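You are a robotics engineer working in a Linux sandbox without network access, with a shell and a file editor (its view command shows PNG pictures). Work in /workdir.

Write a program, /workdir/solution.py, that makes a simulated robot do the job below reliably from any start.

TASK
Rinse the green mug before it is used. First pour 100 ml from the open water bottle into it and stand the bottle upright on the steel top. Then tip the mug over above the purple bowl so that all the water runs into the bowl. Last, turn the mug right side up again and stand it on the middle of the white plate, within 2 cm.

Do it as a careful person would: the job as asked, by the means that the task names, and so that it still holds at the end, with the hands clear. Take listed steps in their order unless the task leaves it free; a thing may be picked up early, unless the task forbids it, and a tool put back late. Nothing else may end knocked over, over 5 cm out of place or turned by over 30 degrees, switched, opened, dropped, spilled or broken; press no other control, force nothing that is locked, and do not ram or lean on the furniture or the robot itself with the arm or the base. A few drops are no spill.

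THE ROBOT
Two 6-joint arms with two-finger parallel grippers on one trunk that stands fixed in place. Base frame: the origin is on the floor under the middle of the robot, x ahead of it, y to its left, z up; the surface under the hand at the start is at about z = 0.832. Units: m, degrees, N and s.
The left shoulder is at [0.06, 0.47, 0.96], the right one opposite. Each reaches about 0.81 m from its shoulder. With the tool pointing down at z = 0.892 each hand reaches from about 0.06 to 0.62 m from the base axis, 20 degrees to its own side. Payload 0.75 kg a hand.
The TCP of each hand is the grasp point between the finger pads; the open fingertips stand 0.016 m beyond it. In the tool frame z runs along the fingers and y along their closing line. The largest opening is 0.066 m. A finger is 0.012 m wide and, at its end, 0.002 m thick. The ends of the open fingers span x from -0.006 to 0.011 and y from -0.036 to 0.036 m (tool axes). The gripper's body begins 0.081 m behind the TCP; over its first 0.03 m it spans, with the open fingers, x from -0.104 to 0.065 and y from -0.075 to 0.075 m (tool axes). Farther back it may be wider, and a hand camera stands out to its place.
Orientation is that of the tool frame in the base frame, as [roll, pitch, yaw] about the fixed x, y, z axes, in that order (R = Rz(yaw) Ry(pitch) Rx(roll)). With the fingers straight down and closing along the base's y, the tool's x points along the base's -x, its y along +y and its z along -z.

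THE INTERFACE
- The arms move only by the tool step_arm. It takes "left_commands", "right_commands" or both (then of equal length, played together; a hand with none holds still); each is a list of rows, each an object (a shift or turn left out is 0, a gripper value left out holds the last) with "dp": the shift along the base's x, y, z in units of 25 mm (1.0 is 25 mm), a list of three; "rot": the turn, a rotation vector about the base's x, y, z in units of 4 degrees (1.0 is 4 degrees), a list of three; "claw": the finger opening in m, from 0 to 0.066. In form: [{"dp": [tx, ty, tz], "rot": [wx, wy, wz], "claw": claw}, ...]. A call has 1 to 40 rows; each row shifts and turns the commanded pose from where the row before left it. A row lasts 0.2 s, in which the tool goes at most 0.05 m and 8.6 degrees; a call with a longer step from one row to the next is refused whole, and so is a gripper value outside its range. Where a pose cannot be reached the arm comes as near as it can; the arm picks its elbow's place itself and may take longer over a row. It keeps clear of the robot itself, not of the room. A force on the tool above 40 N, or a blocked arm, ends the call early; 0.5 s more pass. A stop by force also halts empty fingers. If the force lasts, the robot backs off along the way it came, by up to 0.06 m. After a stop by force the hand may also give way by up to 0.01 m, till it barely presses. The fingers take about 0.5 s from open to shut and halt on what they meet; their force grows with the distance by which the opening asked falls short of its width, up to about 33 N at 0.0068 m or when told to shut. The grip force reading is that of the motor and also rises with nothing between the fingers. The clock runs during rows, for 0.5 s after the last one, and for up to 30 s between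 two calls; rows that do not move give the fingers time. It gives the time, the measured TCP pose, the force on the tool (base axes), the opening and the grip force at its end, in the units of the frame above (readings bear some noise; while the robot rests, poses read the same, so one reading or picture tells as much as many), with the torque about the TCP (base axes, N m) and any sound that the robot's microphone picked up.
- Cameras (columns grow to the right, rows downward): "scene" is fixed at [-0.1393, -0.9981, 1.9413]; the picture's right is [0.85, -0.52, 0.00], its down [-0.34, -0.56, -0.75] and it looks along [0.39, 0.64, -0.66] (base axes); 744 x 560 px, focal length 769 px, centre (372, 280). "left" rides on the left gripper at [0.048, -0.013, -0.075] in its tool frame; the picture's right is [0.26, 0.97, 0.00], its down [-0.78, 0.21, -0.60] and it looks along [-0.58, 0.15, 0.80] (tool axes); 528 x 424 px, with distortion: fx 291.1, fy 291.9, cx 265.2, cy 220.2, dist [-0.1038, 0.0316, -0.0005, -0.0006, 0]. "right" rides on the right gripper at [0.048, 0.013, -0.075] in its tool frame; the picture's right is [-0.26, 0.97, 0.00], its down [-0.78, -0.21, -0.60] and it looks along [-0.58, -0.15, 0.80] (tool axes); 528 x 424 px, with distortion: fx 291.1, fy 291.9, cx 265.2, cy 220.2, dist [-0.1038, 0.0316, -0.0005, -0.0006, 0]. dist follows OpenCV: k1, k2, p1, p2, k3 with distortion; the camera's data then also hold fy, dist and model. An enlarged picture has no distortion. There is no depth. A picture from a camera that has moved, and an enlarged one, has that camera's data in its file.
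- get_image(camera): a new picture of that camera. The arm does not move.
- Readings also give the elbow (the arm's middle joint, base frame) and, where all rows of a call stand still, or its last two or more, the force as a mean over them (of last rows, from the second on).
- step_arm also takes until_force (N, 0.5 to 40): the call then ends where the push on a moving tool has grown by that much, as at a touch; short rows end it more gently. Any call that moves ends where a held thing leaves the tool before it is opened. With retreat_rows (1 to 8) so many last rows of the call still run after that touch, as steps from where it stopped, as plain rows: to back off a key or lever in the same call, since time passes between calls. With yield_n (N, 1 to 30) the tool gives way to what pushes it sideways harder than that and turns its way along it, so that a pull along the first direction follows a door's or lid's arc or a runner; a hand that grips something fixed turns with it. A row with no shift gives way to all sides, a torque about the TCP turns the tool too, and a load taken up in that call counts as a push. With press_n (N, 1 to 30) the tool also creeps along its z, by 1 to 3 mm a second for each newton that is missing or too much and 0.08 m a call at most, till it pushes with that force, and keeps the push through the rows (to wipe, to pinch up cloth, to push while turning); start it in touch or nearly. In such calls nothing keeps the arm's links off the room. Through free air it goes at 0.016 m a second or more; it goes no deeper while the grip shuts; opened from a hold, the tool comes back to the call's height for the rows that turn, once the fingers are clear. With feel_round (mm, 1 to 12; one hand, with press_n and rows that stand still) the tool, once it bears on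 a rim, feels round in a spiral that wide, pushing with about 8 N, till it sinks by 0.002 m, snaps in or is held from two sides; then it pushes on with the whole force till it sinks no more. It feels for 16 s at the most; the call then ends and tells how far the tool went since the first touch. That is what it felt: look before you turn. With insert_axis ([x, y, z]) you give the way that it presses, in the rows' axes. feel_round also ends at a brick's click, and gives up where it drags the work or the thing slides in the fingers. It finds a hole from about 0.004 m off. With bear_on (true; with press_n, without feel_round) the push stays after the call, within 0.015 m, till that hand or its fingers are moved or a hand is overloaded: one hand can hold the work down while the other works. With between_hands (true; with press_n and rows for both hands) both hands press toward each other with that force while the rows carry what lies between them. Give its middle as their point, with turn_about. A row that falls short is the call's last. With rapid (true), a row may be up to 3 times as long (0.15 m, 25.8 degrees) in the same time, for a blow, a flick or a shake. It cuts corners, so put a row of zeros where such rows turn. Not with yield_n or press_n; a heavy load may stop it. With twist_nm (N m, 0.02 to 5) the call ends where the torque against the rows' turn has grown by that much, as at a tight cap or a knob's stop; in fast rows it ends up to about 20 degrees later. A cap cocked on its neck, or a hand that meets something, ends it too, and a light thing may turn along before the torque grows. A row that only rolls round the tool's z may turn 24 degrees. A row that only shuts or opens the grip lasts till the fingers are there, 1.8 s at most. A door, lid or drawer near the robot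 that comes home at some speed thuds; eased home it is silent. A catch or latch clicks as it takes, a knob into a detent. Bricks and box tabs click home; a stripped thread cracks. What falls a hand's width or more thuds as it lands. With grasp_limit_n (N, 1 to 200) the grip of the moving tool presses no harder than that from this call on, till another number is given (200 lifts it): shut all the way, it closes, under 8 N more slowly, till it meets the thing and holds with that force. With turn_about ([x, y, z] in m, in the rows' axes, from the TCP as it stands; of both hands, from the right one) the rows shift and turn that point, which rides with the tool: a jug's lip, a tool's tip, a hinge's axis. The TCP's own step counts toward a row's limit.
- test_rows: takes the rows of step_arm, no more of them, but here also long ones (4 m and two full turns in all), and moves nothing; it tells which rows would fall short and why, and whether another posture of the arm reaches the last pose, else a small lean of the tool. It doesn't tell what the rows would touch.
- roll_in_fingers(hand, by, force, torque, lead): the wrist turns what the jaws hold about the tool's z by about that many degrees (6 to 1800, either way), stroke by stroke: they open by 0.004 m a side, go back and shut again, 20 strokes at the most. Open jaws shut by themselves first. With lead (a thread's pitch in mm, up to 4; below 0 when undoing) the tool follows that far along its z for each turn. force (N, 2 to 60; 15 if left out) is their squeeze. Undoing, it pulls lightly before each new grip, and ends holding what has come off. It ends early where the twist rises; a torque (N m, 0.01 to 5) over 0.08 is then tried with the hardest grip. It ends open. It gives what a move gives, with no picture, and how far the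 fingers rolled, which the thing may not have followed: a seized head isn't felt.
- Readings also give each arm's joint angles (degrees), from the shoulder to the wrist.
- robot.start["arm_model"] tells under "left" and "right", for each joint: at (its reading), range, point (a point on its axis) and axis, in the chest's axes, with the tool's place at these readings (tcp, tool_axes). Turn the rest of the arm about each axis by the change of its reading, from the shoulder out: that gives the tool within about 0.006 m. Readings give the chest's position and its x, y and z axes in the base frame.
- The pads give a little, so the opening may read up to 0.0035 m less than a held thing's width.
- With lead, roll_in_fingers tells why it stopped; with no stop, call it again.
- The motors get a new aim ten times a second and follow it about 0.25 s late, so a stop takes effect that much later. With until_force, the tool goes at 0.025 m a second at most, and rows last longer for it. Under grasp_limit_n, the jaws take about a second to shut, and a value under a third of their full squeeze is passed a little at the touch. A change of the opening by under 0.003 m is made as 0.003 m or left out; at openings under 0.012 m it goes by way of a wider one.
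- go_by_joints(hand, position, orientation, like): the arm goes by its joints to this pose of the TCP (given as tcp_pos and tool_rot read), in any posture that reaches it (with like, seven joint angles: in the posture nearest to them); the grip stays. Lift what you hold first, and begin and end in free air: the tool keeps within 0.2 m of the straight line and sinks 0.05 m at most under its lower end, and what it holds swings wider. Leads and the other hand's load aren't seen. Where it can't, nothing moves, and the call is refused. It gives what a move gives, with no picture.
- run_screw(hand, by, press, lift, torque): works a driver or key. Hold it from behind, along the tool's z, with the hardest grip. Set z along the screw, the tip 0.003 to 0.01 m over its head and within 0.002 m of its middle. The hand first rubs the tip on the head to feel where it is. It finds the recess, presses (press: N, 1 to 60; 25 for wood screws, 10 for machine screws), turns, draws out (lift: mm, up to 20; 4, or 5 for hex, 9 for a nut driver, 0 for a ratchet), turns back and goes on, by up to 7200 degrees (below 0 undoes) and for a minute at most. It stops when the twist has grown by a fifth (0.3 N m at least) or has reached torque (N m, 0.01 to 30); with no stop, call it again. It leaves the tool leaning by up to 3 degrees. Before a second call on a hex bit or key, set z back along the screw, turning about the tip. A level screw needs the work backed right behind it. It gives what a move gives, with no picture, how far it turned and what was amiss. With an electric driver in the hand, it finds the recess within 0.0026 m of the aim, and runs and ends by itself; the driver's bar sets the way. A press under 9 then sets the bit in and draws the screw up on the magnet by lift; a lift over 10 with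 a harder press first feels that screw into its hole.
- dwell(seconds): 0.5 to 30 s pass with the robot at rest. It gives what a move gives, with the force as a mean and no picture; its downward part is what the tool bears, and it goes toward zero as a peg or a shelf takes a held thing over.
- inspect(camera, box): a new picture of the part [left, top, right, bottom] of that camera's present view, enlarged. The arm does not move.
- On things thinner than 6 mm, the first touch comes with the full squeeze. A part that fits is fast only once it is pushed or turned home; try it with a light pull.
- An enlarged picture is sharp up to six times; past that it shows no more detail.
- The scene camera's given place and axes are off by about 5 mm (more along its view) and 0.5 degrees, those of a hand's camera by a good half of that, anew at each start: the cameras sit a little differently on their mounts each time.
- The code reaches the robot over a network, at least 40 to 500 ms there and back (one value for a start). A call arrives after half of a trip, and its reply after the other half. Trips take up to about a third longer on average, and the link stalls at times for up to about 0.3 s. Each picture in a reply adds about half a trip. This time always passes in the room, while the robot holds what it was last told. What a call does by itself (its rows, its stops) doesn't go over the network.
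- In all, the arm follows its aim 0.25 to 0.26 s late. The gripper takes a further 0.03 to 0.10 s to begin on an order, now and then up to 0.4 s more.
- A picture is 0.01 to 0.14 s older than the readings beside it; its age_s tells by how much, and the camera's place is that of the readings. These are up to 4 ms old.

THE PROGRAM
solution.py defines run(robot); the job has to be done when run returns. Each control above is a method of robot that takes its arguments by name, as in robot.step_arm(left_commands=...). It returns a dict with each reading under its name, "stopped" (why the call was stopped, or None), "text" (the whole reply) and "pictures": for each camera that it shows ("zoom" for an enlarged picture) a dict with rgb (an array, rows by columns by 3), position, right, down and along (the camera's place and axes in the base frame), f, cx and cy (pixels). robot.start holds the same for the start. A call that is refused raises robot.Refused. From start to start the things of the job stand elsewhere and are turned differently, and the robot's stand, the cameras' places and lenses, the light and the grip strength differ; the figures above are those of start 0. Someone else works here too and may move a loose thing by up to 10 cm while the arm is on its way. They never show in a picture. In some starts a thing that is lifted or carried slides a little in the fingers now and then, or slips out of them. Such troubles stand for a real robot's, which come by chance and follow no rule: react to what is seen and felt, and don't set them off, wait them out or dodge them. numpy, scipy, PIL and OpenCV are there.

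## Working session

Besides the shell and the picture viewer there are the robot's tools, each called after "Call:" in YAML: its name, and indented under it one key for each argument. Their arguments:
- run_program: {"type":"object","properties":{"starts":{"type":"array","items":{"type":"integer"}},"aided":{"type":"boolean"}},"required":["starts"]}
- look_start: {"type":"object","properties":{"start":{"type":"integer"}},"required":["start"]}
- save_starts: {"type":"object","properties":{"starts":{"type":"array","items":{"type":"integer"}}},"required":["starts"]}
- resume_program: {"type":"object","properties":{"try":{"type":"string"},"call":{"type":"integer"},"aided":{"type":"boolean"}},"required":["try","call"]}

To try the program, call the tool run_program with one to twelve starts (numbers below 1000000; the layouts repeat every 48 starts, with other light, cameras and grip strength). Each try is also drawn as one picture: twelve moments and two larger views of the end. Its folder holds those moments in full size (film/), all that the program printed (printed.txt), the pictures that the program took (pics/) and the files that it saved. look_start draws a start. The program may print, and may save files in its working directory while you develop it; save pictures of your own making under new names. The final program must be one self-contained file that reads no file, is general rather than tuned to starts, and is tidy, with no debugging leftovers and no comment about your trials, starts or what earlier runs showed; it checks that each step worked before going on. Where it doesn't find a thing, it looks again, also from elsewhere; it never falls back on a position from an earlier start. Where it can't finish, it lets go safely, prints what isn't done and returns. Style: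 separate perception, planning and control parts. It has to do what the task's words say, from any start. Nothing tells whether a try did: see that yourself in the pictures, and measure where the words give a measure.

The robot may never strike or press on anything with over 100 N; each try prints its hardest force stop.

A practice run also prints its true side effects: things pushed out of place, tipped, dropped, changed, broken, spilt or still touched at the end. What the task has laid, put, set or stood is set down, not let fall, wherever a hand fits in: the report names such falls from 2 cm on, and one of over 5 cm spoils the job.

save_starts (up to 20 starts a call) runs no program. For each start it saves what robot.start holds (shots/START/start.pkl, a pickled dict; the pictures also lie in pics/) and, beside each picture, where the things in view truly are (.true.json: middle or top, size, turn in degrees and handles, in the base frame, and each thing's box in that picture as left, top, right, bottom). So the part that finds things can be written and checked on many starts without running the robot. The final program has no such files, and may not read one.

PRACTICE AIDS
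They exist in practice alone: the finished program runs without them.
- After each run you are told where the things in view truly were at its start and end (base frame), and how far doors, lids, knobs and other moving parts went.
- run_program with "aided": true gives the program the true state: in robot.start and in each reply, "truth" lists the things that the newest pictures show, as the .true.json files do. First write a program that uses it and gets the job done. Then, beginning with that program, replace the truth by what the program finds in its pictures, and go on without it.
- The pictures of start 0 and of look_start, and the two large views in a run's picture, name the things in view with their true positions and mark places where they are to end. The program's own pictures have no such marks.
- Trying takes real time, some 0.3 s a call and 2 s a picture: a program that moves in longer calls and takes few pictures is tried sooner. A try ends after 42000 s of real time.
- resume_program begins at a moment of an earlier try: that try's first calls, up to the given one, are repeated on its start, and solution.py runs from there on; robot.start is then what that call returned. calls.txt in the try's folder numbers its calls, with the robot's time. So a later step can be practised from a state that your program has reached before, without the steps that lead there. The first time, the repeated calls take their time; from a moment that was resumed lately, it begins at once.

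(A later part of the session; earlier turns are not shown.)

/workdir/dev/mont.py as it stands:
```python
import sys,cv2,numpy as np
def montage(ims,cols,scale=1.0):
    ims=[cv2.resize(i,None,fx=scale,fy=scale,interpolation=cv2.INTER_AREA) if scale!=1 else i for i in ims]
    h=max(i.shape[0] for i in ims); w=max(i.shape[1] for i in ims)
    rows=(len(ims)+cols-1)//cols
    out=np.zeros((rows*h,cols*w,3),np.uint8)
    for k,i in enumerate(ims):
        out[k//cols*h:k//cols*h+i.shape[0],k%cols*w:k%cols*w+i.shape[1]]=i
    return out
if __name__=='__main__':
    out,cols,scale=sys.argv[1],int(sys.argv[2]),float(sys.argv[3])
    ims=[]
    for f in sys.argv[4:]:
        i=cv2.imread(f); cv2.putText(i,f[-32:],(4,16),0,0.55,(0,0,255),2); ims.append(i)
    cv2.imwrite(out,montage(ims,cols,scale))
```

```bash
cd /workdir; cat src/j_hands.py src/l_job.py
```

```text
# ======================================================================================
# Control: handling the mug and the bottle
# ======================================================================================

class Hand:
    """An arm that takes one thing, carries it and sets it down."""
    shape = HELD_WIDTHS = SQUEEZE = None
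    HOVER = 0.04                                 # height from which a load is felt down

    def __init__(self, work, arm):
        self.work, self.arm, self.camera, self.linkage = work, arm, arm.camera, arm.linkage
        self.in_hand = None                      # pose of the held thing in the tool frame
        self.as_gripped = None                   # the same when it was gripped
        self.taken_from = None                   # the thing's pose when it was gripped
        self.trail = []                          # poses through which it was carried since
        self.way_out = []                        # tool poses that lead from here to free air

    def room(self):
        return self.work.room(self.arm)

    def close_in(self, seen, approach, tolerances):
        """Go through the tool poses `approach(seen)`, looking and aiming anew at all but the last."""
        for stage, tolerance in enumerate(tolerances):
            for attempt in range(4):
                if stage or attempt:
                    tools = approach(seen)
                    self.way_out = tools[max(stage - 1, 0)::-1]
                    self.arm.move(tools[stage], step=0.012)
                    self.arm.settle(tools[stage], within=0.6 * tolerance)
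                now = self.sight(seen, stage)
                if now is None or now.gap(seen)[0] > (0.03 if stage else 0.06):
                    raise Lost(f"the {self.shape.name} is not where it was")
                seen = now
                print("  stage", stage, "off", (approach(seen)[stage].p - self.arm.pose.p) * 1e3, round(self.arm.pose.gap(approach(seen)[stage])[1], 1))  #DBG
                if self.arm.pose.gap(approach(seen)[stage])[0] < tolerance:
                    break
        tools = approach(seen)
        self.way_out = tools[-2::-1]
        self.arm.move(tools[-1], step=0.008)
        self.arm.settle(tools[-1], within=0.003, tries=2)
        return seen

    def grip(self, seen):
        in_hand = self.arm.pose.inverse() @ seen
        self.arm.grip(0.0, self.SQUEEZE)
        print("  gripped", self.arm.width)  #DBG
        self.in_hand, self.as_gripped, self.taken_from, self.trail = in_hand, in_hand, seen, []
        track(self, "grip")  #DBG
        self.check_hold()

    def holds(self):
        return self.in_hand and not self.arm.lost_load and self.HELD_WIDTHS[0] < self.arm.width < self.HELD_WIDTHS[1]

    def check_hold(self):
        if not self.holds():
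            raise Lost(f"the {self.shape.name} is not in the fingers")

    def measure_hold(self):
        """See how the load sits in the fingers now. Gives how far it has slid since the last look."""
        self.check_hold()
        before, self.in_hand = self.in_hand, self.seen_hold() or self.in_hand
        return self.slide_since(before)

    def slide_since(self, in_hand):
        return self.in_hand.gap(in_hand)[0]

    def check_seat(self, most_slide):
        print("    slide", self.shape.name, round(self.slide_since(self.as_gripped) * 1e3, 1))  #DBG
        if self.slide_since(self.as_gripped) > most_slide:
            raise Lost(f"the {self.shape.name} has slid too far in the fingers")

    def lift(self, height):
        self.carry(self.tool_for((self.arm.pose @ self.in_hand).shifted(height * UP)), step=0.008)
        self.measure_hold()

    def carry(self, *tools, **pace):
        self.trail += [tool @ self.in_hand for tool in tools]
        self.arm.move(*tools, **pace)
        track(self, "carry")  #DBG
        self.check_hold()

    def put_back(self):
        """Retrace the trail and stand the load where it was taken, or beside what has been moved there."""
        work, shape, arm = self.work, self.shape, self.arm
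        work.refresh(Plate, Bowl)
        shift = vacant_shift(self.room().without(shape), work.things[shape].p, shape.radius)
        remoteness = [np.dot(pose.gap(arm.pose @ self.in_hand), [1.0, 0.002]) for pose in self.trail]
        for leg in self.trail[int(np.argmin(remoteness)):0:-1], [self.trail[0].shifted(shift)]:
            self.measure_hold()
            if leg:
                arm.move(*map(self.tool_for, leg))
        self.measure_hold()
        self.lower(self.taken_from.shifted(shift))
        work.things[shape], self.taken_from, self.trail = work.things[shape].shifted(shift), self.taken_from.shifted(shift), []
        self.let_go()

    def lower(self, pose):
        """Bring the load down onto its support, which it should meet at this pose."""
        self.arm.move(self.tool_for(pose.shifted(self.HOVER * UP)), step=0.01)
        track(self, "hover")  #DBG
        if not self.arm.lower_to_touch(self.tool_for(pose.shifted(self.HOVER * UP)).shifted(-self.HOVER * UP)):
            raise Trouble(f"the {self.shape.name} met no support")
        track(self, "down")  #DBG

    def let_go(self):
        """Open the fingers and take them out into free air."""
        way = self.way_off(self.arm.pose @ self.in_hand) if self.in_hand else self.way_out
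        self.arm.grip(Arm.OPEN, rows=8 if self.arm.width < 0.02 else 1)
        self.in_hand, self.way_out = None, []
        self.arm.retreat(way)


class MugHand(Hand):
    shape, HELD_WIDTHS, SQUEEZE = Mug, (-0.005, 0.02), 200.0
    MOST_SLIDE = 0.02                            # of the mug's foot, before it is gripped anew
    error = np.zeros(3)                          # of the arm's readings, as last found at the mug
    drift = np.zeros(3)                          # how the mug shifted when it was last let go on the plate

    def way_off(self, mug):
        return way_off_mug(self.linkage, mug, self.in_hand)

    def tool_for(self, mug):
        return holding(self.linkage, mug, self.in_hand.inverse()) if mug.tilt < 25.0 else mug @ self.in_hand.inverse()

    def sight(self, expected, stage):
        return self.camera.sight_near(Mug, expected, 0.035 if stage else 0.07)

    def find_handle(self):
        """Look down on the mug to learn how it is turned."""
        mug = self.work.things[Mug]
        options = gaze_options(self.linkage, self.room(), mug(0.09 * UP), 76.0, 0.27, (35.0, 60.0, 20.0, -35.0), 9.0)
        self.work.go_to(self.arm, first_good(options, "look at the mug"))
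        body = self.sight(mug, 0)
        seen = body and handle_yaw(self.camera.look_closely(body(0.08 * UP), 0.085), body)
        if seen is None:
            raise Lost("the mug or its handle does not show")
        self.work.things[Mug] = standing(mug.p, seen.yaw, mug.p[2])

    def take(self, posture, grasp):
        """Centre the open fingers over the mug's wall, lower them on either side of it and grip."""
        mug = self.work.things[Mug]
        self.work.go_to(self.arm, posture)
        seen = self.close_in(mug, lambda pose: mug_approach(self.linkage, pose, grasp), (0.06, 0.004))
        self.error = np.clip(seen.p - mug.p, -0.02, 0.02)
        self.arm.grip(0.02, rows=4)
        self.grip(self.arm.pose @ grasp.inverse())
        self.measure_hold()
        self.as_gripped, self.taken_from = self.in_hand, self.arm.pose @ self.in_hand
        print("@@ took", round(azimuth_of(grasp.p)), round(wrap(grasp.yaw - azimuth_of(grasp.p))), self.arm.width, (self.error * 1e3).round())  #DBG

    def seen_hold(self):
        return held_mug(self.camera.look(), self.arm.pose, self.in_hand)

    def place_of(self, shape, resting_at=None):
        """Where the middle of this thing's foot is in the arm's readings, judged from the held mug."""
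        self.measure_hold()
        mug = self.arm.pose @ self.in_hand
        guess = mug.shifted(-self.error)
        return mug.p - self.work.mug_from(shape, Pose(guess.R, [*guess.p[:2], resting_at or guess.p[2]]))

    def relocate(self):
        """Take the mug from above and stand it where it can be filled and taken up again."""
        things = self.work.things
        goal = first_good(filling_options(self.linkage, self.work.right.linkage, self.room()), "place the mug for filling")
        posture, grasp, lift = first_good(mug_move_options(self.linkage, self.room(), things[Mug], goal), "move the mug")
        print("@@ relocate", goal.p, lift)  #DBG
        on_plate, plate = goal.p[2] > TOP_Z, things[Plate]
        self.take(posture, grasp)
        self.lift(lift)
        self.work.refresh(Plate, Bowl)
        if on_plate:
            self.work.watch(Plate)
        if level_distance(things[Plate].p, plate.p) > 0.02 or not on_plate and self.room().without(Mug).vacancy(goal.p) < 0.065:
            raise Lost("the place for filling has changed")
        target = goal.shifted(self.error)
        self.carry(*sweep(self.linkage, self.arm.pose, self.tool_for(target.shifted(lift * UP))))
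        if on_plate:
            self.lower_onto_plate(goal.shifted(-plate.p))
        else:
            self.measure_hold()
            self.lower(target)
            things[Mug] = goal
        self.let_go()
        print("@@ stood", brief(truth_of(self.arm.robot, camera="left").get("mug")), round(goal.yaw))  #DBG

    def empty(self):
        """Take the mug, turn it over above the bowl until it has drained, and turn it back."""
        arm, things = self.arm, self.work.things
        self.work.refresh(Mug, Bowl)
        if best_ease(rinse_options(self.linkage, self.room(), things[Mug]), 0.3) < 0.3:
            self.relocate()
        self.take(*first_good(rinse_options(self.linkage, self.room(), things[Mug]), "take the mug", ample=0.55))
        self.lift(0.04)
        self.work.refresh(Bowl)
        bowl = things[Bowl].shifted(self.error)
        for attempt in range(5):
            self.check_seat(self.MOST_SLIDE)
            options = tip_options(self.linkage, self.room().having(Bowl, bowl), [arm.pose], self.in_hand.inverse(), arm.joints)
            _, way, tipping = first_good(options, "tip the mug over the bowl", ample=0.6, least=0.1)
            self.carry(*way, step=0.015, turn=7.5)
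            before, bowl = bowl, Pose(p=self.place_of(Bowl))
            print("  bowl", before.p, bowl.p)  #DBG
            if attempt and bowl.gap(before)[0] < 0.015:
                break
        else:
            raise Lost("the bowl or the mug does not stay in its place")
        self.check_seat(self.MOST_SLIDE)
        self.carry(*tipping[1:BRIM], step=0.015, turn=4.0)
        print("@@ brim", tip_error(self, bowl))  #DBG
        self.carry(*tipping[BRIM:], turn=2.0)
        arm.rest(3.0)
        tipped = arm.pose
        print("@@ tipped", round((tipped @ self.in_hand).tilt), tip_error(self, bowl))  #DBG
        self.carry(*tipping[::-1], turn=5.0)
        self.measure_hold()
        if (tipped @ self.in_hand).tilt < 110.0:
            raise Trouble("the mug did not turn far enough")

    def stand_on_plate(self):
        """Bring the mug over the plate, stand it on the middle, let go and see where it stands."""
        arm, things = self.arm, self.work.things
        if self.in_hand is None:
            self.take(*first_good(mug_take_options(self.linkage, self.room(), things[Mug]), "take the mug"))
            self.lift(0.06)
        self.work.refresh(Plate)
        self.work.watch(Plate)
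        well = things[Plate](Plate.well_height * UP) + self.error
        way, yaw = first_good(set_down_options(self.linkage, self.room(), arm.joints, self.in_hand.inverse(), well, 0.06), "reach the plate", least=0.1)
        self.carry(*way)
        spot = standing(-Mug.middle * heading(yaw) - 0.5 * self.drift, yaw, Plate.well_height)
        self.lower_onto_plate(spot)
        self.let_go()
        axis = self.work.mug_from(Plate, things[Mug])
        self.drift = np.clip(axis - spot.p, -0.01, 0.01)
        miss = max(np.hypot(*point[:2]) for point in (axis, axis + 2 * Mug.middle * heading(yaw)))
        print("@@ off", round(miss * 1e3, 1), (self.drift @ rot_z(yaw) * 1e3).round(1))  #DBG
        if miss > 0.0165:
            raise Trouble(f"the mug stands {miss * 1000:.0f} mm off the plate's middle")

    def lower_onto_plate(self, spot):
        """Aim and lower the mug until it is seen to stand at this pose from the plate's foot."""
        arm, things, touching = self.arm, self.work.things, False
        for attempt in range(8):
            goal = spot.shifted(self.place_of(Plate, TOP_Z + Plate.well_height if touching else None))
            mug = arm.pose @ self.in_hand
            miss = level_distance(mug.p, goal.p)
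            print("  over plate", ((mug.p - goal.p) * 1e3).round(1))  #DBG
            if touching and miss < 0.004 + 0.0006 * attempt:
                break
            hover = self.tool_for(goal.shifted(self.HOVER * UP))
            self.carry(self.tool_for(mug.shifted(max(hover.p[2] - arm.pose.p[2], 0.0) * UP)), hover, step=0.012)
            arm.settle(hover)
            touching = miss < 0.012
            if touching:
                self.lower(goal)
        else:
            raise Trouble("the mug does not come to its place on the plate")
        things[Mug] = spot.shifted(things[Plate].p)


class BottleHand(Hand):
    shape, HELD_WIDTHS, SQUEEZE = Bottle, (0.05, 0.0645), 11.0
    label = None                                 # how the label showed on gripping

    def way_off(self, bottle):
        return way_off_bottle(bottle, self.in_hand)

    def tool_for(self, bottle):
        return bottle @ self.in_hand.inverse()

    def sight(self, expected, stage):
        view = self.camera.look_closely(expected(Bottle.ring), 0.04 if stage else 0.085)
        return bottle_from_aside(view, expected, 0.03 if stage else 0.07)

    def take(self):
        """Centre the open fingers over the neck, slide them down the shoulder, grip and lift."""
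        posture, azimuth = first_good(bottle_options(self.linkage, self.room()), "take the bottle")
        self.work.go_to(self.arm, posture)
        seen = self.close_in(self.work.things[Bottle], lambda pose: bottle_approach(pose, azimuth), (0.06, 0.012, 0.0025))
        self.grip(standing(seen.p, azimuth, seen.p[2]))
        self.label = self.label_now()
        self.lift(BOTTLE_LIFT)

    def label_now(self):
        return label_pattern(self.camera.look(), self.arm.pose @ self.as_gripped)

    def seen_hold(self):
        drop = label_drop(self.label, self.label_now())
        return None if drop is None else self.as_gripped @ Pose(p=-drop * UP)

    def stand(self):
        """Stand the bottle on the top and see that it is upright. One that fell there is taken again."""
        if self.trail:
            if self.in_hand is None:
                self.take()
            self.put_back()
            if self.sight(Pose(p=self.taken_from.p), 0) is None:
                raise Lost("the bottle does not show upright")
        self.work.go_home(self.arm)


# ======================================================================================
# Control: the job
# ======================================================================================

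Step = namedtuple("Step", "name action needed")


class Job:
    ATTEMPTS = 5

    def __init__(self, robot):
        self.work = Workplace(robot)
        self.mug, self.bottle = MugHand(self.work, self.work.left), BottleHand(self.work, self.work.right)
        self.troubles = (Trouble, robot.Refused, ValueError, ArithmeticError, cv2.error)
        self.millilitres = 0.0
        self.steps = [Step("pour 100 ml into the mug", self.fill, (Bottle, Mug, Bowl, Plate)),
                      Step("stand the bottle on the top", self.bottle.stand, (Bottle, Mug, Bowl, Plate)),
                      Step("empty the mug into the bowl", self.mug.empty, (Mug, Bowl, Plate)),
                      Step("stand the mug on the plate", self.mug.stand_on_plate, (Mug, Plate))]

    def run(self):
        """Do the steps in their order; after trouble, put things down, look anew and try again."""
        failures, looked = 0, False
        while self.steps and failures < self.ATTEMPTS:
            step = self.steps[0]
            looked = looked or self.attempt("look around", partial(self.look_around, step.needed))
            if looked and self.attempt(step.name, step.action):
                self.steps.pop(0)
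                failures = 0
            else:
                failures, looked = failures + 1, False
                self.withdraw()
        self.withdraw()
        print("Not done: " + "; ".join(step.name for step in self.steps) if self.steps else "The job is done.")

    def attempt(self, name, action):
        """Tells whether the action went through."""
        try:
            action()
        except self.troubles as trouble:
            print(f"Trouble while trying to {name}: {trouble}")
            if not isinstance(trouble, Trouble): print(__import__("traceback").format_exc())  #DBG
            return False
        return True

    def look_around(self, needed):
        self.work.survey(needed)
        self.mug.find_handle()

    def withdraw(self):
        """Put down what the hands hold and take them clear of the things."""
        for hand in (self.bottle, self.mug):
            for _ in range(3):
                if hand.holds():
                    self.attempt(f"put the {hand.shape.name} down", hand.put_back)
            self.attempt("let go", hand.let_go)
            self.attempt("withdraw", partial(self.work.go_home, hand.arm))

    def fill(self):
        if self.millilitres >= Pouring.ENOUGH:
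            return
        work, left = self.work, self.work.left
        if filling_ease(left.linkage, work.right.linkage, work.room(left), work.things[Mug]) < 0.6:
            self.mug.relocate()
        work.go_to(left, first_good(watch_options(left.linkage, work.room(left)), "watch the mug"))
        work.refresh(Mug, Plate, Bowl)
        self.bottle.take()
        pouring = Pouring(work, self.bottle, self.millilitres)
        try:
            pouring.run()
        finally:
            self.millilitres = pouring.millilitres


def run(robot):
    Job(robot).run()
```

```bash
cd /workdir; cat src/k_pour.py; cat dev/dbg.py dev/p13.py dev/build.py dev/res.py
```

```text
# ======================================================================================
# Control: pouring
# ======================================================================================

class Pouring:
    """The right hand tilts the bottle while the left hand's camera watches its mouth and the water."""
    TARGET, ENOUGH, FIRST_POUR = 100.0, 97.0, 90.0                # ml
    DRY_TILT = 45.0                              # nothing runs out up to here

    def __init__(self, work, hand, millilitres):
        self.work, self.hand, self.arm, self.camera = work, hand, hand.arm, work.left.camera
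        self.millilitres = millilitres
        self.aim = work.things[Mug]              # the mug's place as the right arm reads it
        self.mug = self.camera.sight_near(Mug, Pose(p=self.aim.p), 0.06)
        if self.mug is None:
            raise Lost("the mug is not where it was")
        self.plan = first_good(pour_options(hand.linkage, hand.room(), [self.arm.pose], self.arm.joints), "pour")[1]
        self.tilt, self.gauge = 0.0, None

    def run(self):
        self.lead_up()
        tilt, rate = self.DRY_TILT + 4.0, None
        for _ in range(12):
            tilt, rate = self.top_up(tilt, rate) if rate else self.pour(tilt)
            if self.millilitres >= self.ENOUGH:
                return
            if rate is None or self.has_slid():
                self.take_aim()
        raise Trouble("the water does not run")

    def has_slid(self):
        return self.hand.measure_hold() > 0.006

    def tool_at(self, tilt):
        lip_height = np.interp(tilt, POUR_TILTS, self.plan.lip_heights)
        return pour_pose(self.aim, self.plan.ahead, tilt, lip_height) @ self.hand.in_hand.inverse()

    def look(self):
        """A picture of the mug and the bottle's mouth, if the mug still stands where it did."""
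        view = self.camera.look_closely(self.mug(0.105 * UP), 0.068)
        fit = refine(view, Mug, self.mug, 0.003, 0.3)
        if fit.support < 0.45 or fit.value.gap(self.mug)[0] > 0.004:
            raise Lost("the mug was moved")
        return view

    def expected_bottle(self):
        """The bottle's pose as the left camera should see it."""
        return self.mug @ Pose(p=-self.aim.p) @ self.arm.pose @ self.hand.in_hand

    def aim_by(self, bottle):
        """Correct the aim by where the left camera sees the bottle. Gives the size of the correction."""
        miss = self.mug.R.T @ (bottle(Bottle.ring) - self.expected_bottle()(Bottle.ring))
        print("  aim", round(self.tilt, 1), miss * 1e3)  #DBG
        self.aim = self.aim.shifted(-miss)
        return np.linalg.norm(miss)

    def lead_up(self):
        """Bring the bottle, tilted but not running, to where its mouth is seen over the mug."""
        self.hand.carry(self.tool_at(0.0), step=0.015)
        self.look()
        self.hand.measure_hold()
        self.hand.carry(*map(self.tool_at, (10.0, 20.0, 30.0, 40.0, self.DRY_TILT)), step=0.015, turn=4.0)
        self.tilt = self.DRY_TILT
        self.take_aim()
        self.hand.trail += [self.tool_at(tilt) @ self.hand.in_hand for tilt in POUR_TILTS[POUR_TILTS > self.DRY_TILT]]
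        self.gauge = WaterGauge(self.look(), self.mug)

    def take_aim(self):
        """Search for the bottle's mouth while nothing runs, and bring it to its place."""
        self.hand.measure_hold()
        self.hand.check_seat(0.02 if self.millilitres < 60.0 else 0.033)
        for _ in range(4):
            self.arm.settle(self.tool_at(self.tilt), within=0.004)
            bottle = self.camera.sight_near(Bottle, self.expected_bottle(), 0.06)
            if bottle is None:
                raise Lost("the bottle's mouth does not show")
            if self.aim_by(bottle) < 0.005:
                break

    def tilt_to(self, tilt):
        self.tilt = tilt
        self.arm.move(self.tool_at(tilt), step=0.02, turn=8.0)
        self.hand.check_hold()

    def pour(self, tilt):
        """Tilt on as long as the flow is too thin, and stop it just short of the target.

        Gives the last tilt and the flow at that tilt; no flow if the bottle slid in the fingers."""
        readings, rate, slid = [], 0.0, False
        caution = np.interp(self.millilitres, [20.0, 70.0], [1.0, 0.4])
        try:
            while tilt < POUR_TILTS[-1]:
                before = self.arm.time
                self.tilt_to(tilt)
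                view = self.look()
                fit = refine(view, Bottle, self.expected_bottle(), 0.004, 3.0)
                slid = (fit.support < 0.55 or self.aim_by(fit.value) > 0.005) and self.has_slid()
                if slid:
                    break
                held = self.gauge.millilitres(view)
                print("  pour", self.arm.time, round(tilt, 1), held and round(held, 1), round(self.gauge.step, 3), round(fit.support, 2), round(rate, 1))  #DBG
                if held is None and not readings:
                    tilt += caution * np.interp(tilt, [70.0, 82.0], [2.5, 1.3])
                    continue
                if held is None:
                    break
                readings = (readings or [(before - 1.0, self.millilitres)]) + [(self.arm.time, held)]
                rate, held = trend(readings)
                cycle = self.arm.time - before
                if held + rate * 1.1 * cycle >= self.FIRST_POUR:
                    break
                if rate < np.clip((self.TARGET - held) / 5.0, 3.0, 8.0):
                    tilt += np.interp(tilt, [70.0, 85.0], [1.4, 0.6])
        finally:
            self.tilt_to(max(self.tilt - 14.0, self.DRY_TILT))
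        self.measure()
        return (tilt - 3.0, None) if slid else (tilt, max(rate, 2.0))

    def top_up(self, tilt, rate):
        """Let the water run for as long as the missing amount takes."""
        before, resting = self.millilitres, self.tool_at(self.tilt)
        seconds = min((self.TARGET - before) / rate, 5.0)
        running = self.tool_at(min(tilt, POUR_TILTS[-1]))
        self.arm.follow(glide(self.arm.pose, running, turn=4.0) + [running] * int(seconds / 0.2) + glide(running, resting, turn=8.0))
        self.measure()
        flow = (self.millilitres - before) / seconds
        return (tilt + 1.0, rate) if flow < 0.6 * rate else (tilt, flow)

    def measure(self):
        """Read the gauge once the water is calm."""
        self.arm.rest(2.5)
        self.millilitres = self.gauge.millilitres(self.look()) or self.millilitres
        print("@@ measured", round(self.millilitres, 1), round(self.gauge.step, 3), round(self.gauge.level * 1e3, 2))  #DBG


def trend(readings, span=3.5):
    """Slope and last value of a line through the newest of these (time, value) readings."""
    times, values = np.array(readings).T
    newest = np.arange(len(times)) >= min(np.searchsorted(times, times[-1] - span), len(times) - 3)
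    slope, last = np.polyfit(times[newest] - times[-1], values[newest], 1)
    return max(float(slope), 0.0), float(last)
np.set_printoptions(precision=4,suppress=True,linewidth=200)
_N=[0]
def draw(view,edges,tag):
    im=np.ascontiguousarray(view.rgb[:,:,::-1].astype(np.uint8))
    im[view.free<.5]//=2
    for e in edges:
        ok=np.broadcast_to(e.in_sight,len(e.points))
        for u,k in zip(view.project(e.points),ok):
            if k and np.abs(u).max()<3000: cv2.circle(im,(int(u[0]*8-4),int(u[1]*8-4)),6,(0,0,255),-1,cv2.LINE_AA,3)
    _N[0]+=1; cv2.imwrite('d%03d_%s.jpg'%(_N[0],tag),im)
def truth_of(robot,*names,camera='scene'):
    T={t['name'].split()[-1]:t for t in robot.get_image(camera=camera).get('truth',[])}
    for n in names: print('   TRUTH',{k:v for k,v in T.get(n,{}).items() if k not in('box',)})
    return T
import builtins
_log=open('log.txt','w')
def print(*a):
    s=' '.join(map(str,a)); _log.write(s+'\n'); _log.flush()
    if s.startswith('@@') or not s.startswith((' ','mount')): builtins.print(s)

def brief(t): return t and (t['centre'],t.get('tilt'))

def end_offset(view,pose):
    out=[]
    for e in Mug.handle_edges(view,pose):
        uv,n,o,w,seen=edge_offsets(view,e,14); out+=[np.median(o)/view.pixels_per_metre(e.points[0])*1e3,w.mean()]
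    return np.round(out,1)
def track(hand,tag):
    if 'truth' not in hand.arm.robot.start or hand.in_hand is None: return
    t=truth_of(hand.arm.robot,camera=hand.arm.side).get(hand.shape.name)
    if t is None: return print('    track',tag,'unseen')
    P=hand.arm.pose@hand.in_hand; c=P([0.019,0,0.0475] if hand.shape is Mug else [0,0,0.1065])
    print('    track',hand.shape.name,tag,round(hand.arm.time),'err',((np.array(t['centre'])-c)*1e3).round(0),'tilt',t.get('tilt',0),round(P.tilt),'z',t['centre'][2],'w',hand.arm.width)
def tip_error(hand,bowl):
    T=truth_of(hand.arm.robot,camera='left'); T.update(truth_of(hand.arm.robot))
    if 'mug' not in T or 'bowl' not in T: return ''
    c=(hand.arm.pose@hand.in_hand)([0.019,0,0.0475]); e=(np.array(T['mug']['centre'])-T['bowl']['centre'])-(c-bowl([0,0,.0475]))
    return 'err rad/tan/z',(e@rot_z(bearing(hand.linkage,bowl.p))*1e3).round().tolist(),T['mug'].get('tilt'),'lever',round(hand.linkage.lever(hand.arm.joints),3)
def run(robot):
    job=Job(robot); job.ATTEMPTS=2
    job.work.things[Bottle]=standing([.4,-.3]); N=(Mug,Bowl,Plate)
    job.steps=[Step('relocate',job.mug.relocate,N)]+job.steps[2:]
    job.run()
import sys,glob
final='--final' in sys.argv; extra=[a for a in sys.argv[1:] if a!='--final']
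text=''.join(open(f).read() for f in sorted(glob.glob('/workdir/src/*.py')))
if final: text=''.join(l for l in text.splitlines(True) if '#DBG' not in l)
else: text+='\n\n'+open('/workdir/dev/dbg.py').read()
for f in extra: text+='\n\n'+open(f).read()
open('/workdir/solution.py','w').write(text); compile(text,'solution.py','exec'); print(len(text.splitlines()),'lines')
class Resumed:
    def __init__(s,robot):
        s._r=robot; s.start=dict(robot.dwell(seconds=0.5)); s.start['pictures']={}
        for c in('scene','left','right'):
            r=robot.get_image(camera=c); s.start['pictures'][c]=r['pictures'][c]
            if 'truth' in r: s.start['truth']=r['truth']
    def __getattr__(s,k): return getattr(s._r,k)
```

```bash
cd /workdir; for s in 21 29; do echo == $s; grep -v -E "sight|settled|stage|mount" runs/058_start$s/log.txt | cut -c1-220 | head -70; done; ls runs/058_start21 runs/058_start21/film | head -40
```

```text
== 21
    plan look at the mug 3.76
    handle score 0.85
    plan place the mug for filling 0.97
    plan move the mug 1.5
@@ relocate [0.3111 0.15   0.832 ] 0.065
  gripped 0.0048
    track mug grip 18 err [ 2.  8. -7.] tilt 1 1 z 0.88 w 0.0048
  held [0.22, 0.18, 0.26, 0.3, 0.31, 0.22] 0.3 [ 0.3 -1.   3.8] [ -0.7   1.  -13. ]
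@@ took -81 96 0.0048 [ -0. -14.   7.]
    track mug carry 20 err [ 2.  7. -8.] tilt 1 1 z 0.937 w 0.0048
  held [0.22, 0.18, 0.26, 0.3, 0.26, 0.2] 0.3 [ 0.2 -1.   3.6] [ -0.7   1.1 -12.8]
    track mug carry 24 err [ 4.  3. -9.] tilt 2 0 z 0.942 w 0.0048
  held [0.22, 0.18, 0.24, 0.29, 0.31, 0.24] 0.31 [ 0.  -1.   5.1] [ -1.3   3.2 -19.3]
    track mug hover 26 err [ 4.  3. -8.] tilt 1 0 z 0.921 w 0.0048
    touch left 43 35/5.3 32/5.0 27/4.7 23/5.3 19/4.0 15/3.4 12/4.1 7/4.1 3/4.3 2/8.1 end [0.2 0.1 1.6]
    track mug down 34 err [ 4.  4. -8.] tilt 1 0 z 0.88 w 0.0048
@@ stood ([0.298, 0.133, 0.879], 0) -157
    plan take the mug 1.04
  gripped 0.0041
    track mug grip 50 err [ 6.  3. -7.] tilt 0 1 z 0.879 w 0.0041
  held [0.24, 0.18, 0.29, 0.29, 0.2, 0.27] 0.29 [ 0.2 -0.7  3.5] [-0.6  0.3 -6.4]
@@ took -81 96 0.0041 [  2. -16.   8.]
    track mug carry 52 err [ 5.  3. -6.] tilt 2 1 z 0.912 w 0.0041
  held [0.24, 0.2, 0.26, 0.29, 0.21, 0.26] 0.29 [-0.1 -1.4  4.1] [ -1.    2.3 -11.2]
    slide mug 0.0
    plan tip the mug over the bowl 0.99
    track mug carry 59 err [-2. -5. -4.] tilt 2 0 z 1.017 w 0.0041
  held [0.24, 0.2, 0.26, 0.29, 0.16, 0.23] 0.29 [-0.3 -1.3  4.1] [ -1.    2.4 -11.5]
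    plan look at the bowl 0.89
  bowl [0.6697 0.2744 0.8401] [0.6646 0.2488 0.8489]
    slide mug 0.0
    plan tip the mug over the bowl 0.79
    track mug carry 67 err [-2. -4. -4.] tilt 2 1 z 1.027 w 0.0041
  held [0.24, 0.18, 0.26, 0.29, 0.19, 0.24] 0.29 [-0.2 -1.4  4.6] [ -1.2   2.4 -11.2]
  bowl [0.6646 0.2488 0.8489] [0.6763 0.3121 0.8133]
    slide mug 0.0
    plan tip the mug over the bowl 1.0
    track mug carry 70 err [-1. -4. -3.] tilt 1 0 z 0.993 w 0.0041
  held [0.24, 0.18, 0.26, 0.29, 0.05, 0.11] 0.29 [-0.3 -1.3  4.3] [ -1.2   2.4 -11.5]
  bowl [0.6763 0.3121 0.8133] [0.6721 0.2838 0.8346]
    slide mug 0.0
    plan tip the mug over the bowl 0.82
    track mug carry 73 err [-1. -5. -4.] tilt 2 0 z 1.013 w 0.0041
  held [0.24, 0.2, 0.26, 0.29, 0.19, 0.28] 0.29 [-0.4 -1.3  4.3] [ -1.2   2.5 -11.4]
  bowl [0.6721 0.2838 0.8346] [0.6654 0.2535 0.8476]
    slide mug 0.0
    plan tip the mug over the bowl 0.87
    track mug carry 75 err [-3. -4. -4.] tilt 1 0 z 1.026 w 0.0041
  held [0.24, 0.18, 0.26, 0.29, 0.16, 0.26] 0.29 [-0.3 -1.4  4.2] [ -1.1   2.7 -10.9]
  bowl [0.6654 0.2535 0.8476] [0.6656 0.2487 0.8511]
    slide mug 0.0
    track mug carry 80 err [ 3. -4. -6.] tilt 50 49 z 1.006 w 0.0041
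@@ brim ('err rad/tan/z', [-7.0, -38.0, 15.0], 50, 'lever', 0.592)
Trouble while trying to empty the mug into the bowl: the left arm was stopped: stopped in row 9 (left hand): the force on the tool passed its limit at 40 N (the readings are from after the stop); the commanded pose is no
  held [0.23, 0.18, 0.25, 0.32, 0.32, 0.28] 0.32 [-0.3 -0.9  5.4] [ -1.1   1.4 -13.5]
  held [0.24, 0.15, 0.26, 0.31, 0.13, 0.24] 0.31 [ 0.1 -1.1  4.2] [ -0.9   1.5 -12.4]
  held [0.22, 0.15, 0.26, 0.29, 0.31, 0.24] 0.31 [ 0.2 -0.9  4.2] [ -0.9   1.9 -20.5]
    track mug hover 105 err [  5.   2. -15.] tilt 5 3 z 0.915 w 0.0033
    touch none 45/2.7 45/-2.9 45/-2.5 44/-1.2 44/-1.1 44/-2.3 43/3.3 42/4.0 42/3.8 39/2.3 39/5.2 37/4.5 37/-7.5 37/-7.1 37/-8.4 38/-6.6 39/-8.7 40/-7.6 42/-4.5 42/-6.5 43/-8.2 44/-7.0 44/-5.9 44/-6.0 46/-10.1 47/-7.6 49/
Trouble while trying to put the mug down: the mug met no support
  held [0.22, 0.15, 0.26, 0.29, 0.33, 0.26] 0.33 [ 0.4 -1.1  4.2] [ -1.    2.2 -19.5]
  held [0.22, 0.15, 0.26, 0.29, 0.33, 0.26] 0.33 [ 0.4 -1.1  4.2] [ -0.9   2.2 -19.4]
  held [0.22, 0.15, 0.26, 0.29, 0.33, 0.22] 0.33 [ 0.4 -1.1  4. ] [ -1.    2.2 -19.6]
    track mug hover 147 err [  5.   2. -15.] tilt 5 3 z 0.914 w 0.0033
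    touch left 45 45/0.2 44/-1.7 45/-2.6 44/-1.6 42/-1.7 42/-0.9 42/4.2 41/2.7 39/3.0 38/5.0 38/-3.7 38/-5.2 38/-6.7 38/-5.7 38/-6.4 38/-8.0 38/-7.9 38/-4.8 38/-4.4 38/-7.0 38/-9.1 38/-6.2 38/-6.2 39/-6.1 40/-4.3 39/-7.2
    track mug down 179 err [  5.   3. -15.] tilt 5 3 z 0.909 w 0.0033
    plan look at the mug 4.85
    handle score 0.77
    plan take the mug 0.82
  gripped 0.0033
== 29
    plan look at the mug 4.14
    handle score 0.86
    plan place the mug for filling 0.85
    plan move the mug 1.5
@@ relocate [0.319 0.165 0.832] 0.065
  gripped 0.0042
    track mug grip 28 err [-3.  9. -4.] tilt 0 8 z 0.88 w 0.0042
  held [0.5, 0.5, 0.48, 0.5, 0.42, 0.29] 0.5 [-0.9 -1.3  1.7] [-0.1 -1.8  1.5]
@@ took -81 96 0.0042 [16. -4.  8.]
    track mug carry 31 err [-3.  6. -5.] tilt 1 6 z 0.939 w 0.0042
  held [0.54, 0.51, 0.54, 0.49, 0.5, 0.17] 0.54 [-0.1 -0.2 -0.2] [ 0.1 -0.1  0.5]
    track mug carry 36 err [ 2. -2.  1.] tilt 7 0 z 0.952 w 0.0042
  held [0.62, 0.59, 0.62, 0.64, 0.62, 0.58] 0.64 [2.2 1.7 1. ] [-0.8  2.4 -4.2]
    track mug hover 38 err [-1. -1.  4.] tilt 8 0 z 0.934 w 0.0042
    touch left 42 35/3.7 29/3.9 25/4.5 20/4.9 16/4.7 12/5.2 9/4.5 4/3.9 0/3.7 -4/4.4 -7/8.3 end [ 0.9 -0.8 -6.5]
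    track mug down 48 err [ 1. -1.  4.] tilt 7 0 z 0.885 w 0.0042
@@ stood ([0.316, 0.152, 0.879], 0) -155
    plan take the mug 0.72
  gripped 0.0046
    track mug grip 67 err [ 3. -1.  0.] tilt 0 8 z 0.88 w 0.0046
  held [0.62, 0.62, 0.62, 0.61, 0.59, 0.44] 0.62 [ 0.5 -0.5 -0.8] [ 0.2 -0.  -0.1]
@@ took -79 96 0.0046 [12. -5.  5.]
    track mug carry 69 err [  5.   1. -19.] tilt 4 7 z 0.895 w 0.0046
  held [0.97, 0.95, 0.98, 0.98, 0.96, 0.96] 0.98 [-3.4  3.6 -0.3] [  0.6  -1.  -13.7]
    slide mug 16.7
    plan tip the mug over the bowl 0.85
    track mug carry 77 err [-14.  -4.  -2.] tilt 7 1 z 1.016 w 0.0038
  held [0.84, 0.29, 0.85, 0.87, 0.85, 0.84] 0.87 [3.4 1.  0.8] [-0.3  0.4 -4.7]
  bowl [0.7173 0.2152 0.8366] [0.7096 0.2091 0.8366]
    slide mug 18.8
    plan tip the mug over the bowl 0.68
    track mug carry 80 err [-12.  -3.  -1.] tilt 5 0 z 1.017 w 0.0038
  held [0.85, 0.6, 0.85, 0.85, 0.78, 0.76] 0.85 [ 0.4  0.1 -0.2] [-0.1  0.6 -0.9]
  bowl [0.7096 0.2091 0.8366] [0.7092 0.2094 0.8366]
    slide mug 19.5
    track mug carry 86 err [ -4.   9. -16.] tilt 46 48 z 0.975 w 0.0038
@@ brim ('err rad/tan/z', [-8.0, 4.0, -10.0], 46, 'lever', 0.598)
Trouble while trying to empty the mug into the bowl: the left arm was stopped: stopped in row 10 (left hand): the force on the tool passed its limit at 40 N (the readings are from after the stop); the commanded pose is n
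  held [0.91, 0.89, 0.9, 0.89, 0.81, 0.77] 0.91 [-0.5 -1.  -0.3] [ 0.1 -0.1  1.9]
Trouble while trying to put the mug down: the left arm was stopped: stopped in row 4 (left hand): the force on the tool passed its limit at 40 N (the readings are from after the stop); the commanded pose is now the measu
  held [0.98, 0.98, 0.98, 0.98, 0.98, 0.93] 0.98 [-0.3  0.4  1. ] [-0.2 -0.3  0.5]
  held [0.98, 0.98, 0.98, 0.98, 0.98, 0.94] 0.98 [-0.3  0.1 -1.2] [ 0.3 -0.4  0.5]
  held [0.98, 0.98, 0.98, 0.98, 0.98, 0.94] 0.98 [ 0.3  0.2 -0. ] [-0.1  0.4 -2. ]
    track mug hover 110 err [-1. -5.  2.] tilt 2 7 z 0.935 w 0.0038
Trouble while trying to put the mug down: the left arm cannot follow its path
  held [0.98, 0.98, 0.98, 0.98, 0.98, 0.95] 0.98 [0.2 0.3 0.2] [-0.1  0.3 -0.1]
  held [0.98, 0.98, 0.98, 0.98, 0.96, 0.95] 0.98 [0.1 0.1 0.4] [-0.1  0.  -0.6]
  held [0.98, 0.98, 0.98, 0.98, 0.98, 0.91] 0.98 [-0.1 -0.2 -0.4] [0.1 0.3 0.4]
    track mug hover 144 err [-1. -4.  2.] tilt 2 7 z 0.919 w 0.0038
    touch left 37 32/6.0 26/5.2 21/4.3 17/4.1 12/2.3 8/4.6 4/4.6 1/4.5 -1/9.5 end [-1.8  2.3 -1.4]
    track mug down 153 err [ 1. -3.  2.] tilt 1 7 z 0.88 w 0.0038
    plan look at the mug 4.79
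    handle score 0.81
    plan take the mug 0.82
  gripped 0.0049
    track mug grip 184 err [5. 3. 1.] tilt 0 7 z 0.88 w 0.0049
  held [0.58, 0.58, 0.56, 0.59, 0.12, 0.29] 0.58 [-0.7 -0.2  0.7] [-0.3 -1.1  2.1]
@@ took -99 96 0.0049 [12. -5.  5.]
    track mug carry 187 err [ 3.  2. -1.] tilt 2 7 z 0.914 w 0.0049
  held [0.57, 0.55, 0.57, 0.57, 0.29, 0.24] 0.57 [ 0.1 -0.2  0.5] [-0.   0.1 -0.4]
    slide mug 0.4
    plan tip the mug over the bowl 0.68
    track mug carry 194 err [-9. -5. -2.] tilt 6 0 z 1.016 w 0.0046
  held [0.61, 0.58, 0.59, 0.55, 0.55, 0.15] 0.61 [-0.8 -0.3  0.6] [-0.3 -0.4 -1.1]
  bowl [0.7172 0.2155 0.8369] [0.711  0.2081 0.8369]
    slide mug 2.2
    plan tip the mug over the bowl 0.66
    track mug carry 198 err [-9. -5.  1.] tilt 7 0 z 1.021 w 0.0046
  held [0.64, 0.62, 0.62, 0.62, 0.64, 0.32] 0.64 [-0.3 -0.1 -0.8] [ 0.2  0.7 -0. ]
  bowl [0.711  0.2081 0.8369] [0.7114 0.2067 0.8369]
runs/058_start21:
calls.txt
d001_mug.jpg
d002_plate.jpg
d003_bowl.jpg
d004_mug.jpg
d005_mug.jpg
d006_mug.jpg
d007_held.jpg
d008_held.jpg
d009_plate.jpg
d010_bowl.jpg
d011_held.jpg
d012_mug.jpg
d013_bowl.jpg
d014_mug.jpg
d015_mug.jpg
d016_held.jpg
d017_held.jpg
d018_bowl.jpg
d019_held.jpg
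d020_bowl.jpg
d021_bowl.jpg
d022_bowl.jpg
d023_bowl.jpg
d024_mug.jpg
d025_held.jpg
d026_bowl.jpg
d027_mug.jpg
d028_held.jpg
d029_bowl.jpg
d030_mug.jpg
d031_held.jpg
d032_bowl.jpg
d033_mug.jpg
d034_held.jpg
d035_bowl.jpg
d036_mug.jpg
d037_plate.jpg
d038_bowl.jpg
```

```bash
cd /workdir; grep -n "stopped\|force" runs/058_start21/calls.txt | cut -c1-260 | head; sed -n '108,125p' runs/058_start21/calls.txt | cut -c1-260; ls runs/058_start21/film runs/058_start21/pics | head -120 | tr '\n' ' '
```

```text
108 76.0 s get_image
109 76.2 s inspect
110 80.0 s step_arm
111 80.1 s get_image
112 80.2 s get_image
113 80.3 s get_image
114 82.6 s step_arm
115 83.8 s step_arm
116 88.3 s go_by_joints
117 88.4 s get_image
118 88.6 s inspect
119 88.7 s get_image
120 88.9 s inspect
121 89.0 s get_image
122 97.7 s step_arm
123 101.5 s step_arm
124 101.5 s get_image
125 103.4 s step_arm
runs/058_start21/film: 00_0s.png 01_10s.png 02_37s.png 03_52s.png 04_75s.png 05_103s.png 06_144s.png 07_189s.png 08_194s.png 09_216s.png 10_237s.png 11_268s.png  runs/058_start21/pics: 000_left.json 000_left.png 000_right.json 000_right.png 000_scene.json 000_scene.png 001_scene.json 001_scene.png 002_scene.json 002_scene.png 003_zoom.json 003_zoom.png 004_scene.json 004_scene.png 005_zoom.json 005_zoom.png 006_scene.json 006_scene.png 007_zoom.json 007_zoom.png 008_scene.json 008_scene.png 010_left.json 010_left.png 011_zoom.json 011_zoom.png 012_zoom.json 012_zoom.png 015_left.json 015_left.png 016_zoom.json 016_zoom.png 018_left.json 018_left.png 019_zoom.json 019_zoom.png 024_left.json 024_left.png 025_left.json 025_left.png 027_left.json 027_left.png 028_left.json 028_left.png 029_scene.json 029_scene.png 030_zoom.json 030_zoom.png 031_scene.json 031_scene.png 032_zoom.json 032_zoom.png 034_left.json 034_left.png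 035_left.json 035_left.png 037_left.json 037_left.png 050_left.json 050_left.png 054_left.json 054_left.png 055_scene.json 055_scene.png 056_zoom.json 056_zoom.png 057_scene.json 057_scene.png 058_zoom.json 058_zoom.png 060_left.json 060_left.png 061_zoom.json 061_zoom.png 063_left.json 063_left.png 064_zoom.json 064_zoom.png 069_left.json 069_left.png 070_left.json 070_left.png 073_left.json 073_left.png 074_left.json 074_left.png 075_scene.json 075_scene.png 076_zoom.json 076_zoom.png 079_left.json 079_left.png 080_left.json 080_left.png 081_scene.json 081_scene.png 082_zoom.json 082_zoom.png 083_zoom.json 083_zoom.png 084_zoom.json 084_zoom.png 087_right.json 087_right.png 088_zoom.json 
```

```bash
cd /workdir; ls runs/058_start21/pics | grep -E "^1(0|1|2)" | grep png | tr '\n' ' '; python3 dev/mont.py /tmp/m115.png 2 1 runs/058_start21/pics/113_scene.png runs/058_start21/film/04_75s.png runs/058_start21/pics/117_scene.png runs/058_start21/film/05_103s.png
```

```text
100_left.png 101_left.png 102_right.png 103_zoom.png 104_right.png 105_zoom.png 107_left.png 108_left.png 109_right.png 110_zoom.png 111_right.png 112_zoom.png 115_left.png 116_left.png 117_right.png 118_zoom.png 119_right.png 120_zoom.png 122_left.png 123_left.png 124_scene.png 129_scene.png [ WARN:0@0.032] global loadsave.cpp:275 findDecoder imread_('runs/058_start21/pics/113_scene.png'): can't open/read file: check file path/integrity
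[ WARN:0@0.045] global loadsave.cpp:275 findDecoder imread_('runs/058_start21/pics/117_scene.png'): can't open/read file: check file path/integrity
Traceback (most recent call last):
  File "/workdir/dev/mont.py", line 15, in <module>
    cv2.imwrite(out,montage(ims,cols,scale))
                    ~~~~~~~^^^^^^^^^^^^^^^^
  File "/workdir/dev/mont.py", line 4, in montage
    h=max(i.shape[0] for i in ims); w=max(i.shape[1] for i in ims)
  File "/workdir/dev/mont.py", line 4, in <genexpr>
    h=max(i.shape[0] for i in ims); w=max(i.shape[1] for i in ims)
          ^^^^^^^
AttributeError: 'NoneType' object has no attribute 'shape'
```

View /tmp/m115.png

```text
The path /tmp/m115.png does not exist. Please provide a valid path.
```

```bash
cd /workdir; python3 dev/mont.py /tmp/m115.png 2 1 runs/058_start21/pics/124_scene.png runs/058_start21/film/04_75s.png runs/058_start21/pics/129_scene.png runs/058_start21/film/05_103s.png
```

```text
(no output)
```

View /tmp/m115.png

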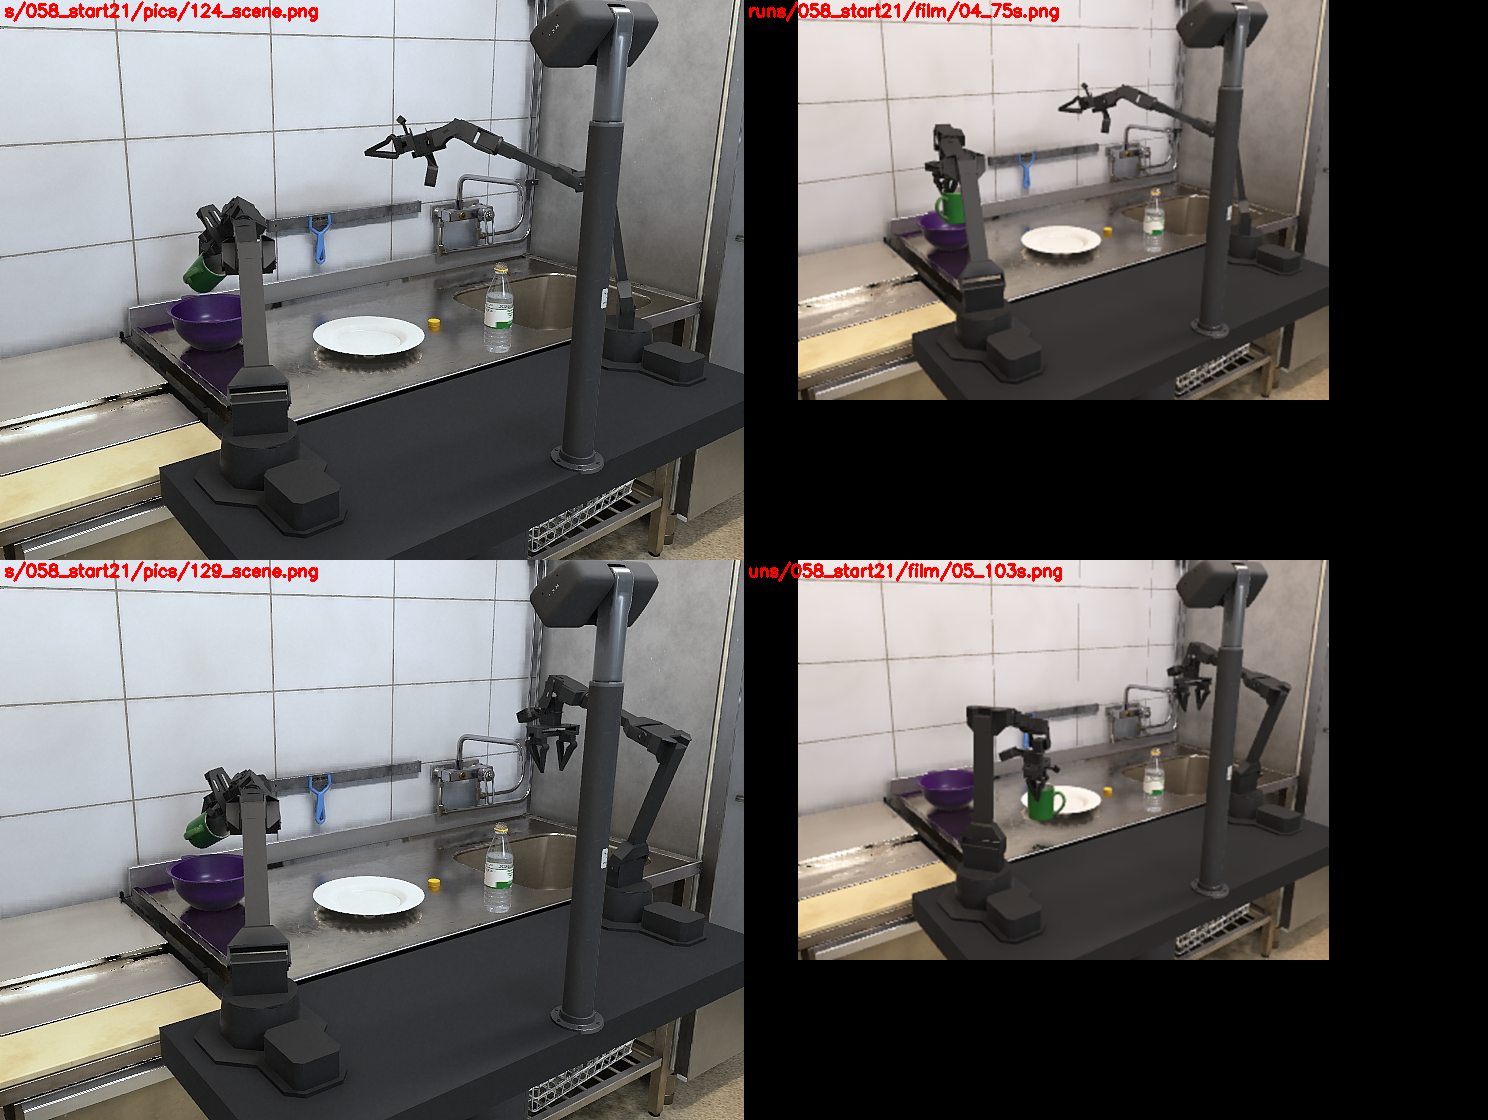

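```bash
cd /workdir; ls runs/058_start19/d0[0-4]*mug* runs/058_start23/d0[0-4]*mug* | tr '\n' ' '; grep -E "sight (right|scene) mug" runs/058_start21/log.txt | head -12; python3 dev/mont.py /tmp/m116.png 3 0.9 runs/058_start21/d024_mug.jpg runs/058_start21/d027_mug.jpg runs/058_start21/d030_mug.jpg runs/058_start21/pics/102_right.png runs/058_start21/d025_held.jpg runs/058_start29/d02*_held.jpg
```

```text
runs/058_start19/d002_mug.jpg runs/058_start19/d005_mug.jpg runs/058_start19/d006_mug.jpg runs/058_start19/d007_mug.jpg runs/058_start19/d008_mug.jpg runs/058_start19/d014_mug.jpg runs/058_start19/d016_mug.jpg runs/058_start19/d017_mug.jpg runs/058_start19/d019_mug.jpg runs/058_start19/d022_mug.jpg runs/058_start19/d023_mug.jpg runs/058_start19/d025_mug.jpg runs/058_start19/d026_mug.jpg runs/058_start19/d027_mug.jpg runs/058_start19/d033_mug.jpg runs/058_start19/d034_mug.jpg runs/058_start19/d037_mug.jpg runs/058_start23/d002_mug.jpg runs/058_start23/d005_mug.jpg runs/058_start23/d006_mug.jpg runs/058_start23/d007_mug.jpg runs/058_start23/d008_mug.jpg runs/058_start23/d015_mug.jpg runs/058_start23/d016_mug.jpg runs/058_start23/d017_mug.jpg runs/058_start23/d019_mug.jpg runs/058_start23/d021_mug.jpg runs/058_start23/d022_mug.jpg runs/058_start23/d023_mug.jpg runs/058_start23/d025_mug.jpg runs/058_start23/d032_mug.jpg runs/058_start23/d035_mug.jpg runs/058_start23/d036_mug.jpg runs/058_start23/d037_mug.jpg   sight scene mug 0 0.87 0.9 fit [0.2646 0.2928 0.8394] 0.2 0.85 3.0
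  sight scene mug 0 0.92 0.58 fit [0.2948 0.1651 0.8383] 0.9 0.67 2.7
  sight right mug 0 0.27 0.75 fit [0.5208 0.3588 0.9442] 4.6 0.77 14.1
  sight right mug 0 0.3 0.84 fit [0.4969 0.2849 0.9919] 1.8 0.77 15.4
  sight right mug 0 0.57 0.68 fit [0.534 0.346 0.935] 3.1 0.7 1.7
  sight right mug 0 0.48 0.72 fit [0.5258 0.3629 0.9412] 4.6 0.72 13.3
  sight right mug 0 0.26 0.84 fit [0.5084 0.3474 0.9516] 3.7 0.77 15.4
  sight scene mug 0 0.93 0.6 fit [0.2837 0.1746 0.8385] 0.7 0.74 2.6
  sight scene mug 0 0.93 0.6 fit [0.2836 0.1747 0.8385] 0.8 0.74 2.8
  sight right mug 1 0.28 0.6 fit [0.5154 0.342  0.9437] 3.2 0.76 13.3
  sight right mug 0 0.3 0.77 fit [0.5017 0.3037 0.9784] 2.5 0.78 14.4
  sight right mug 0 0.45 0.64 fit [0.5244 0.3609 0.9318] 2.4 0.74 11.7
```

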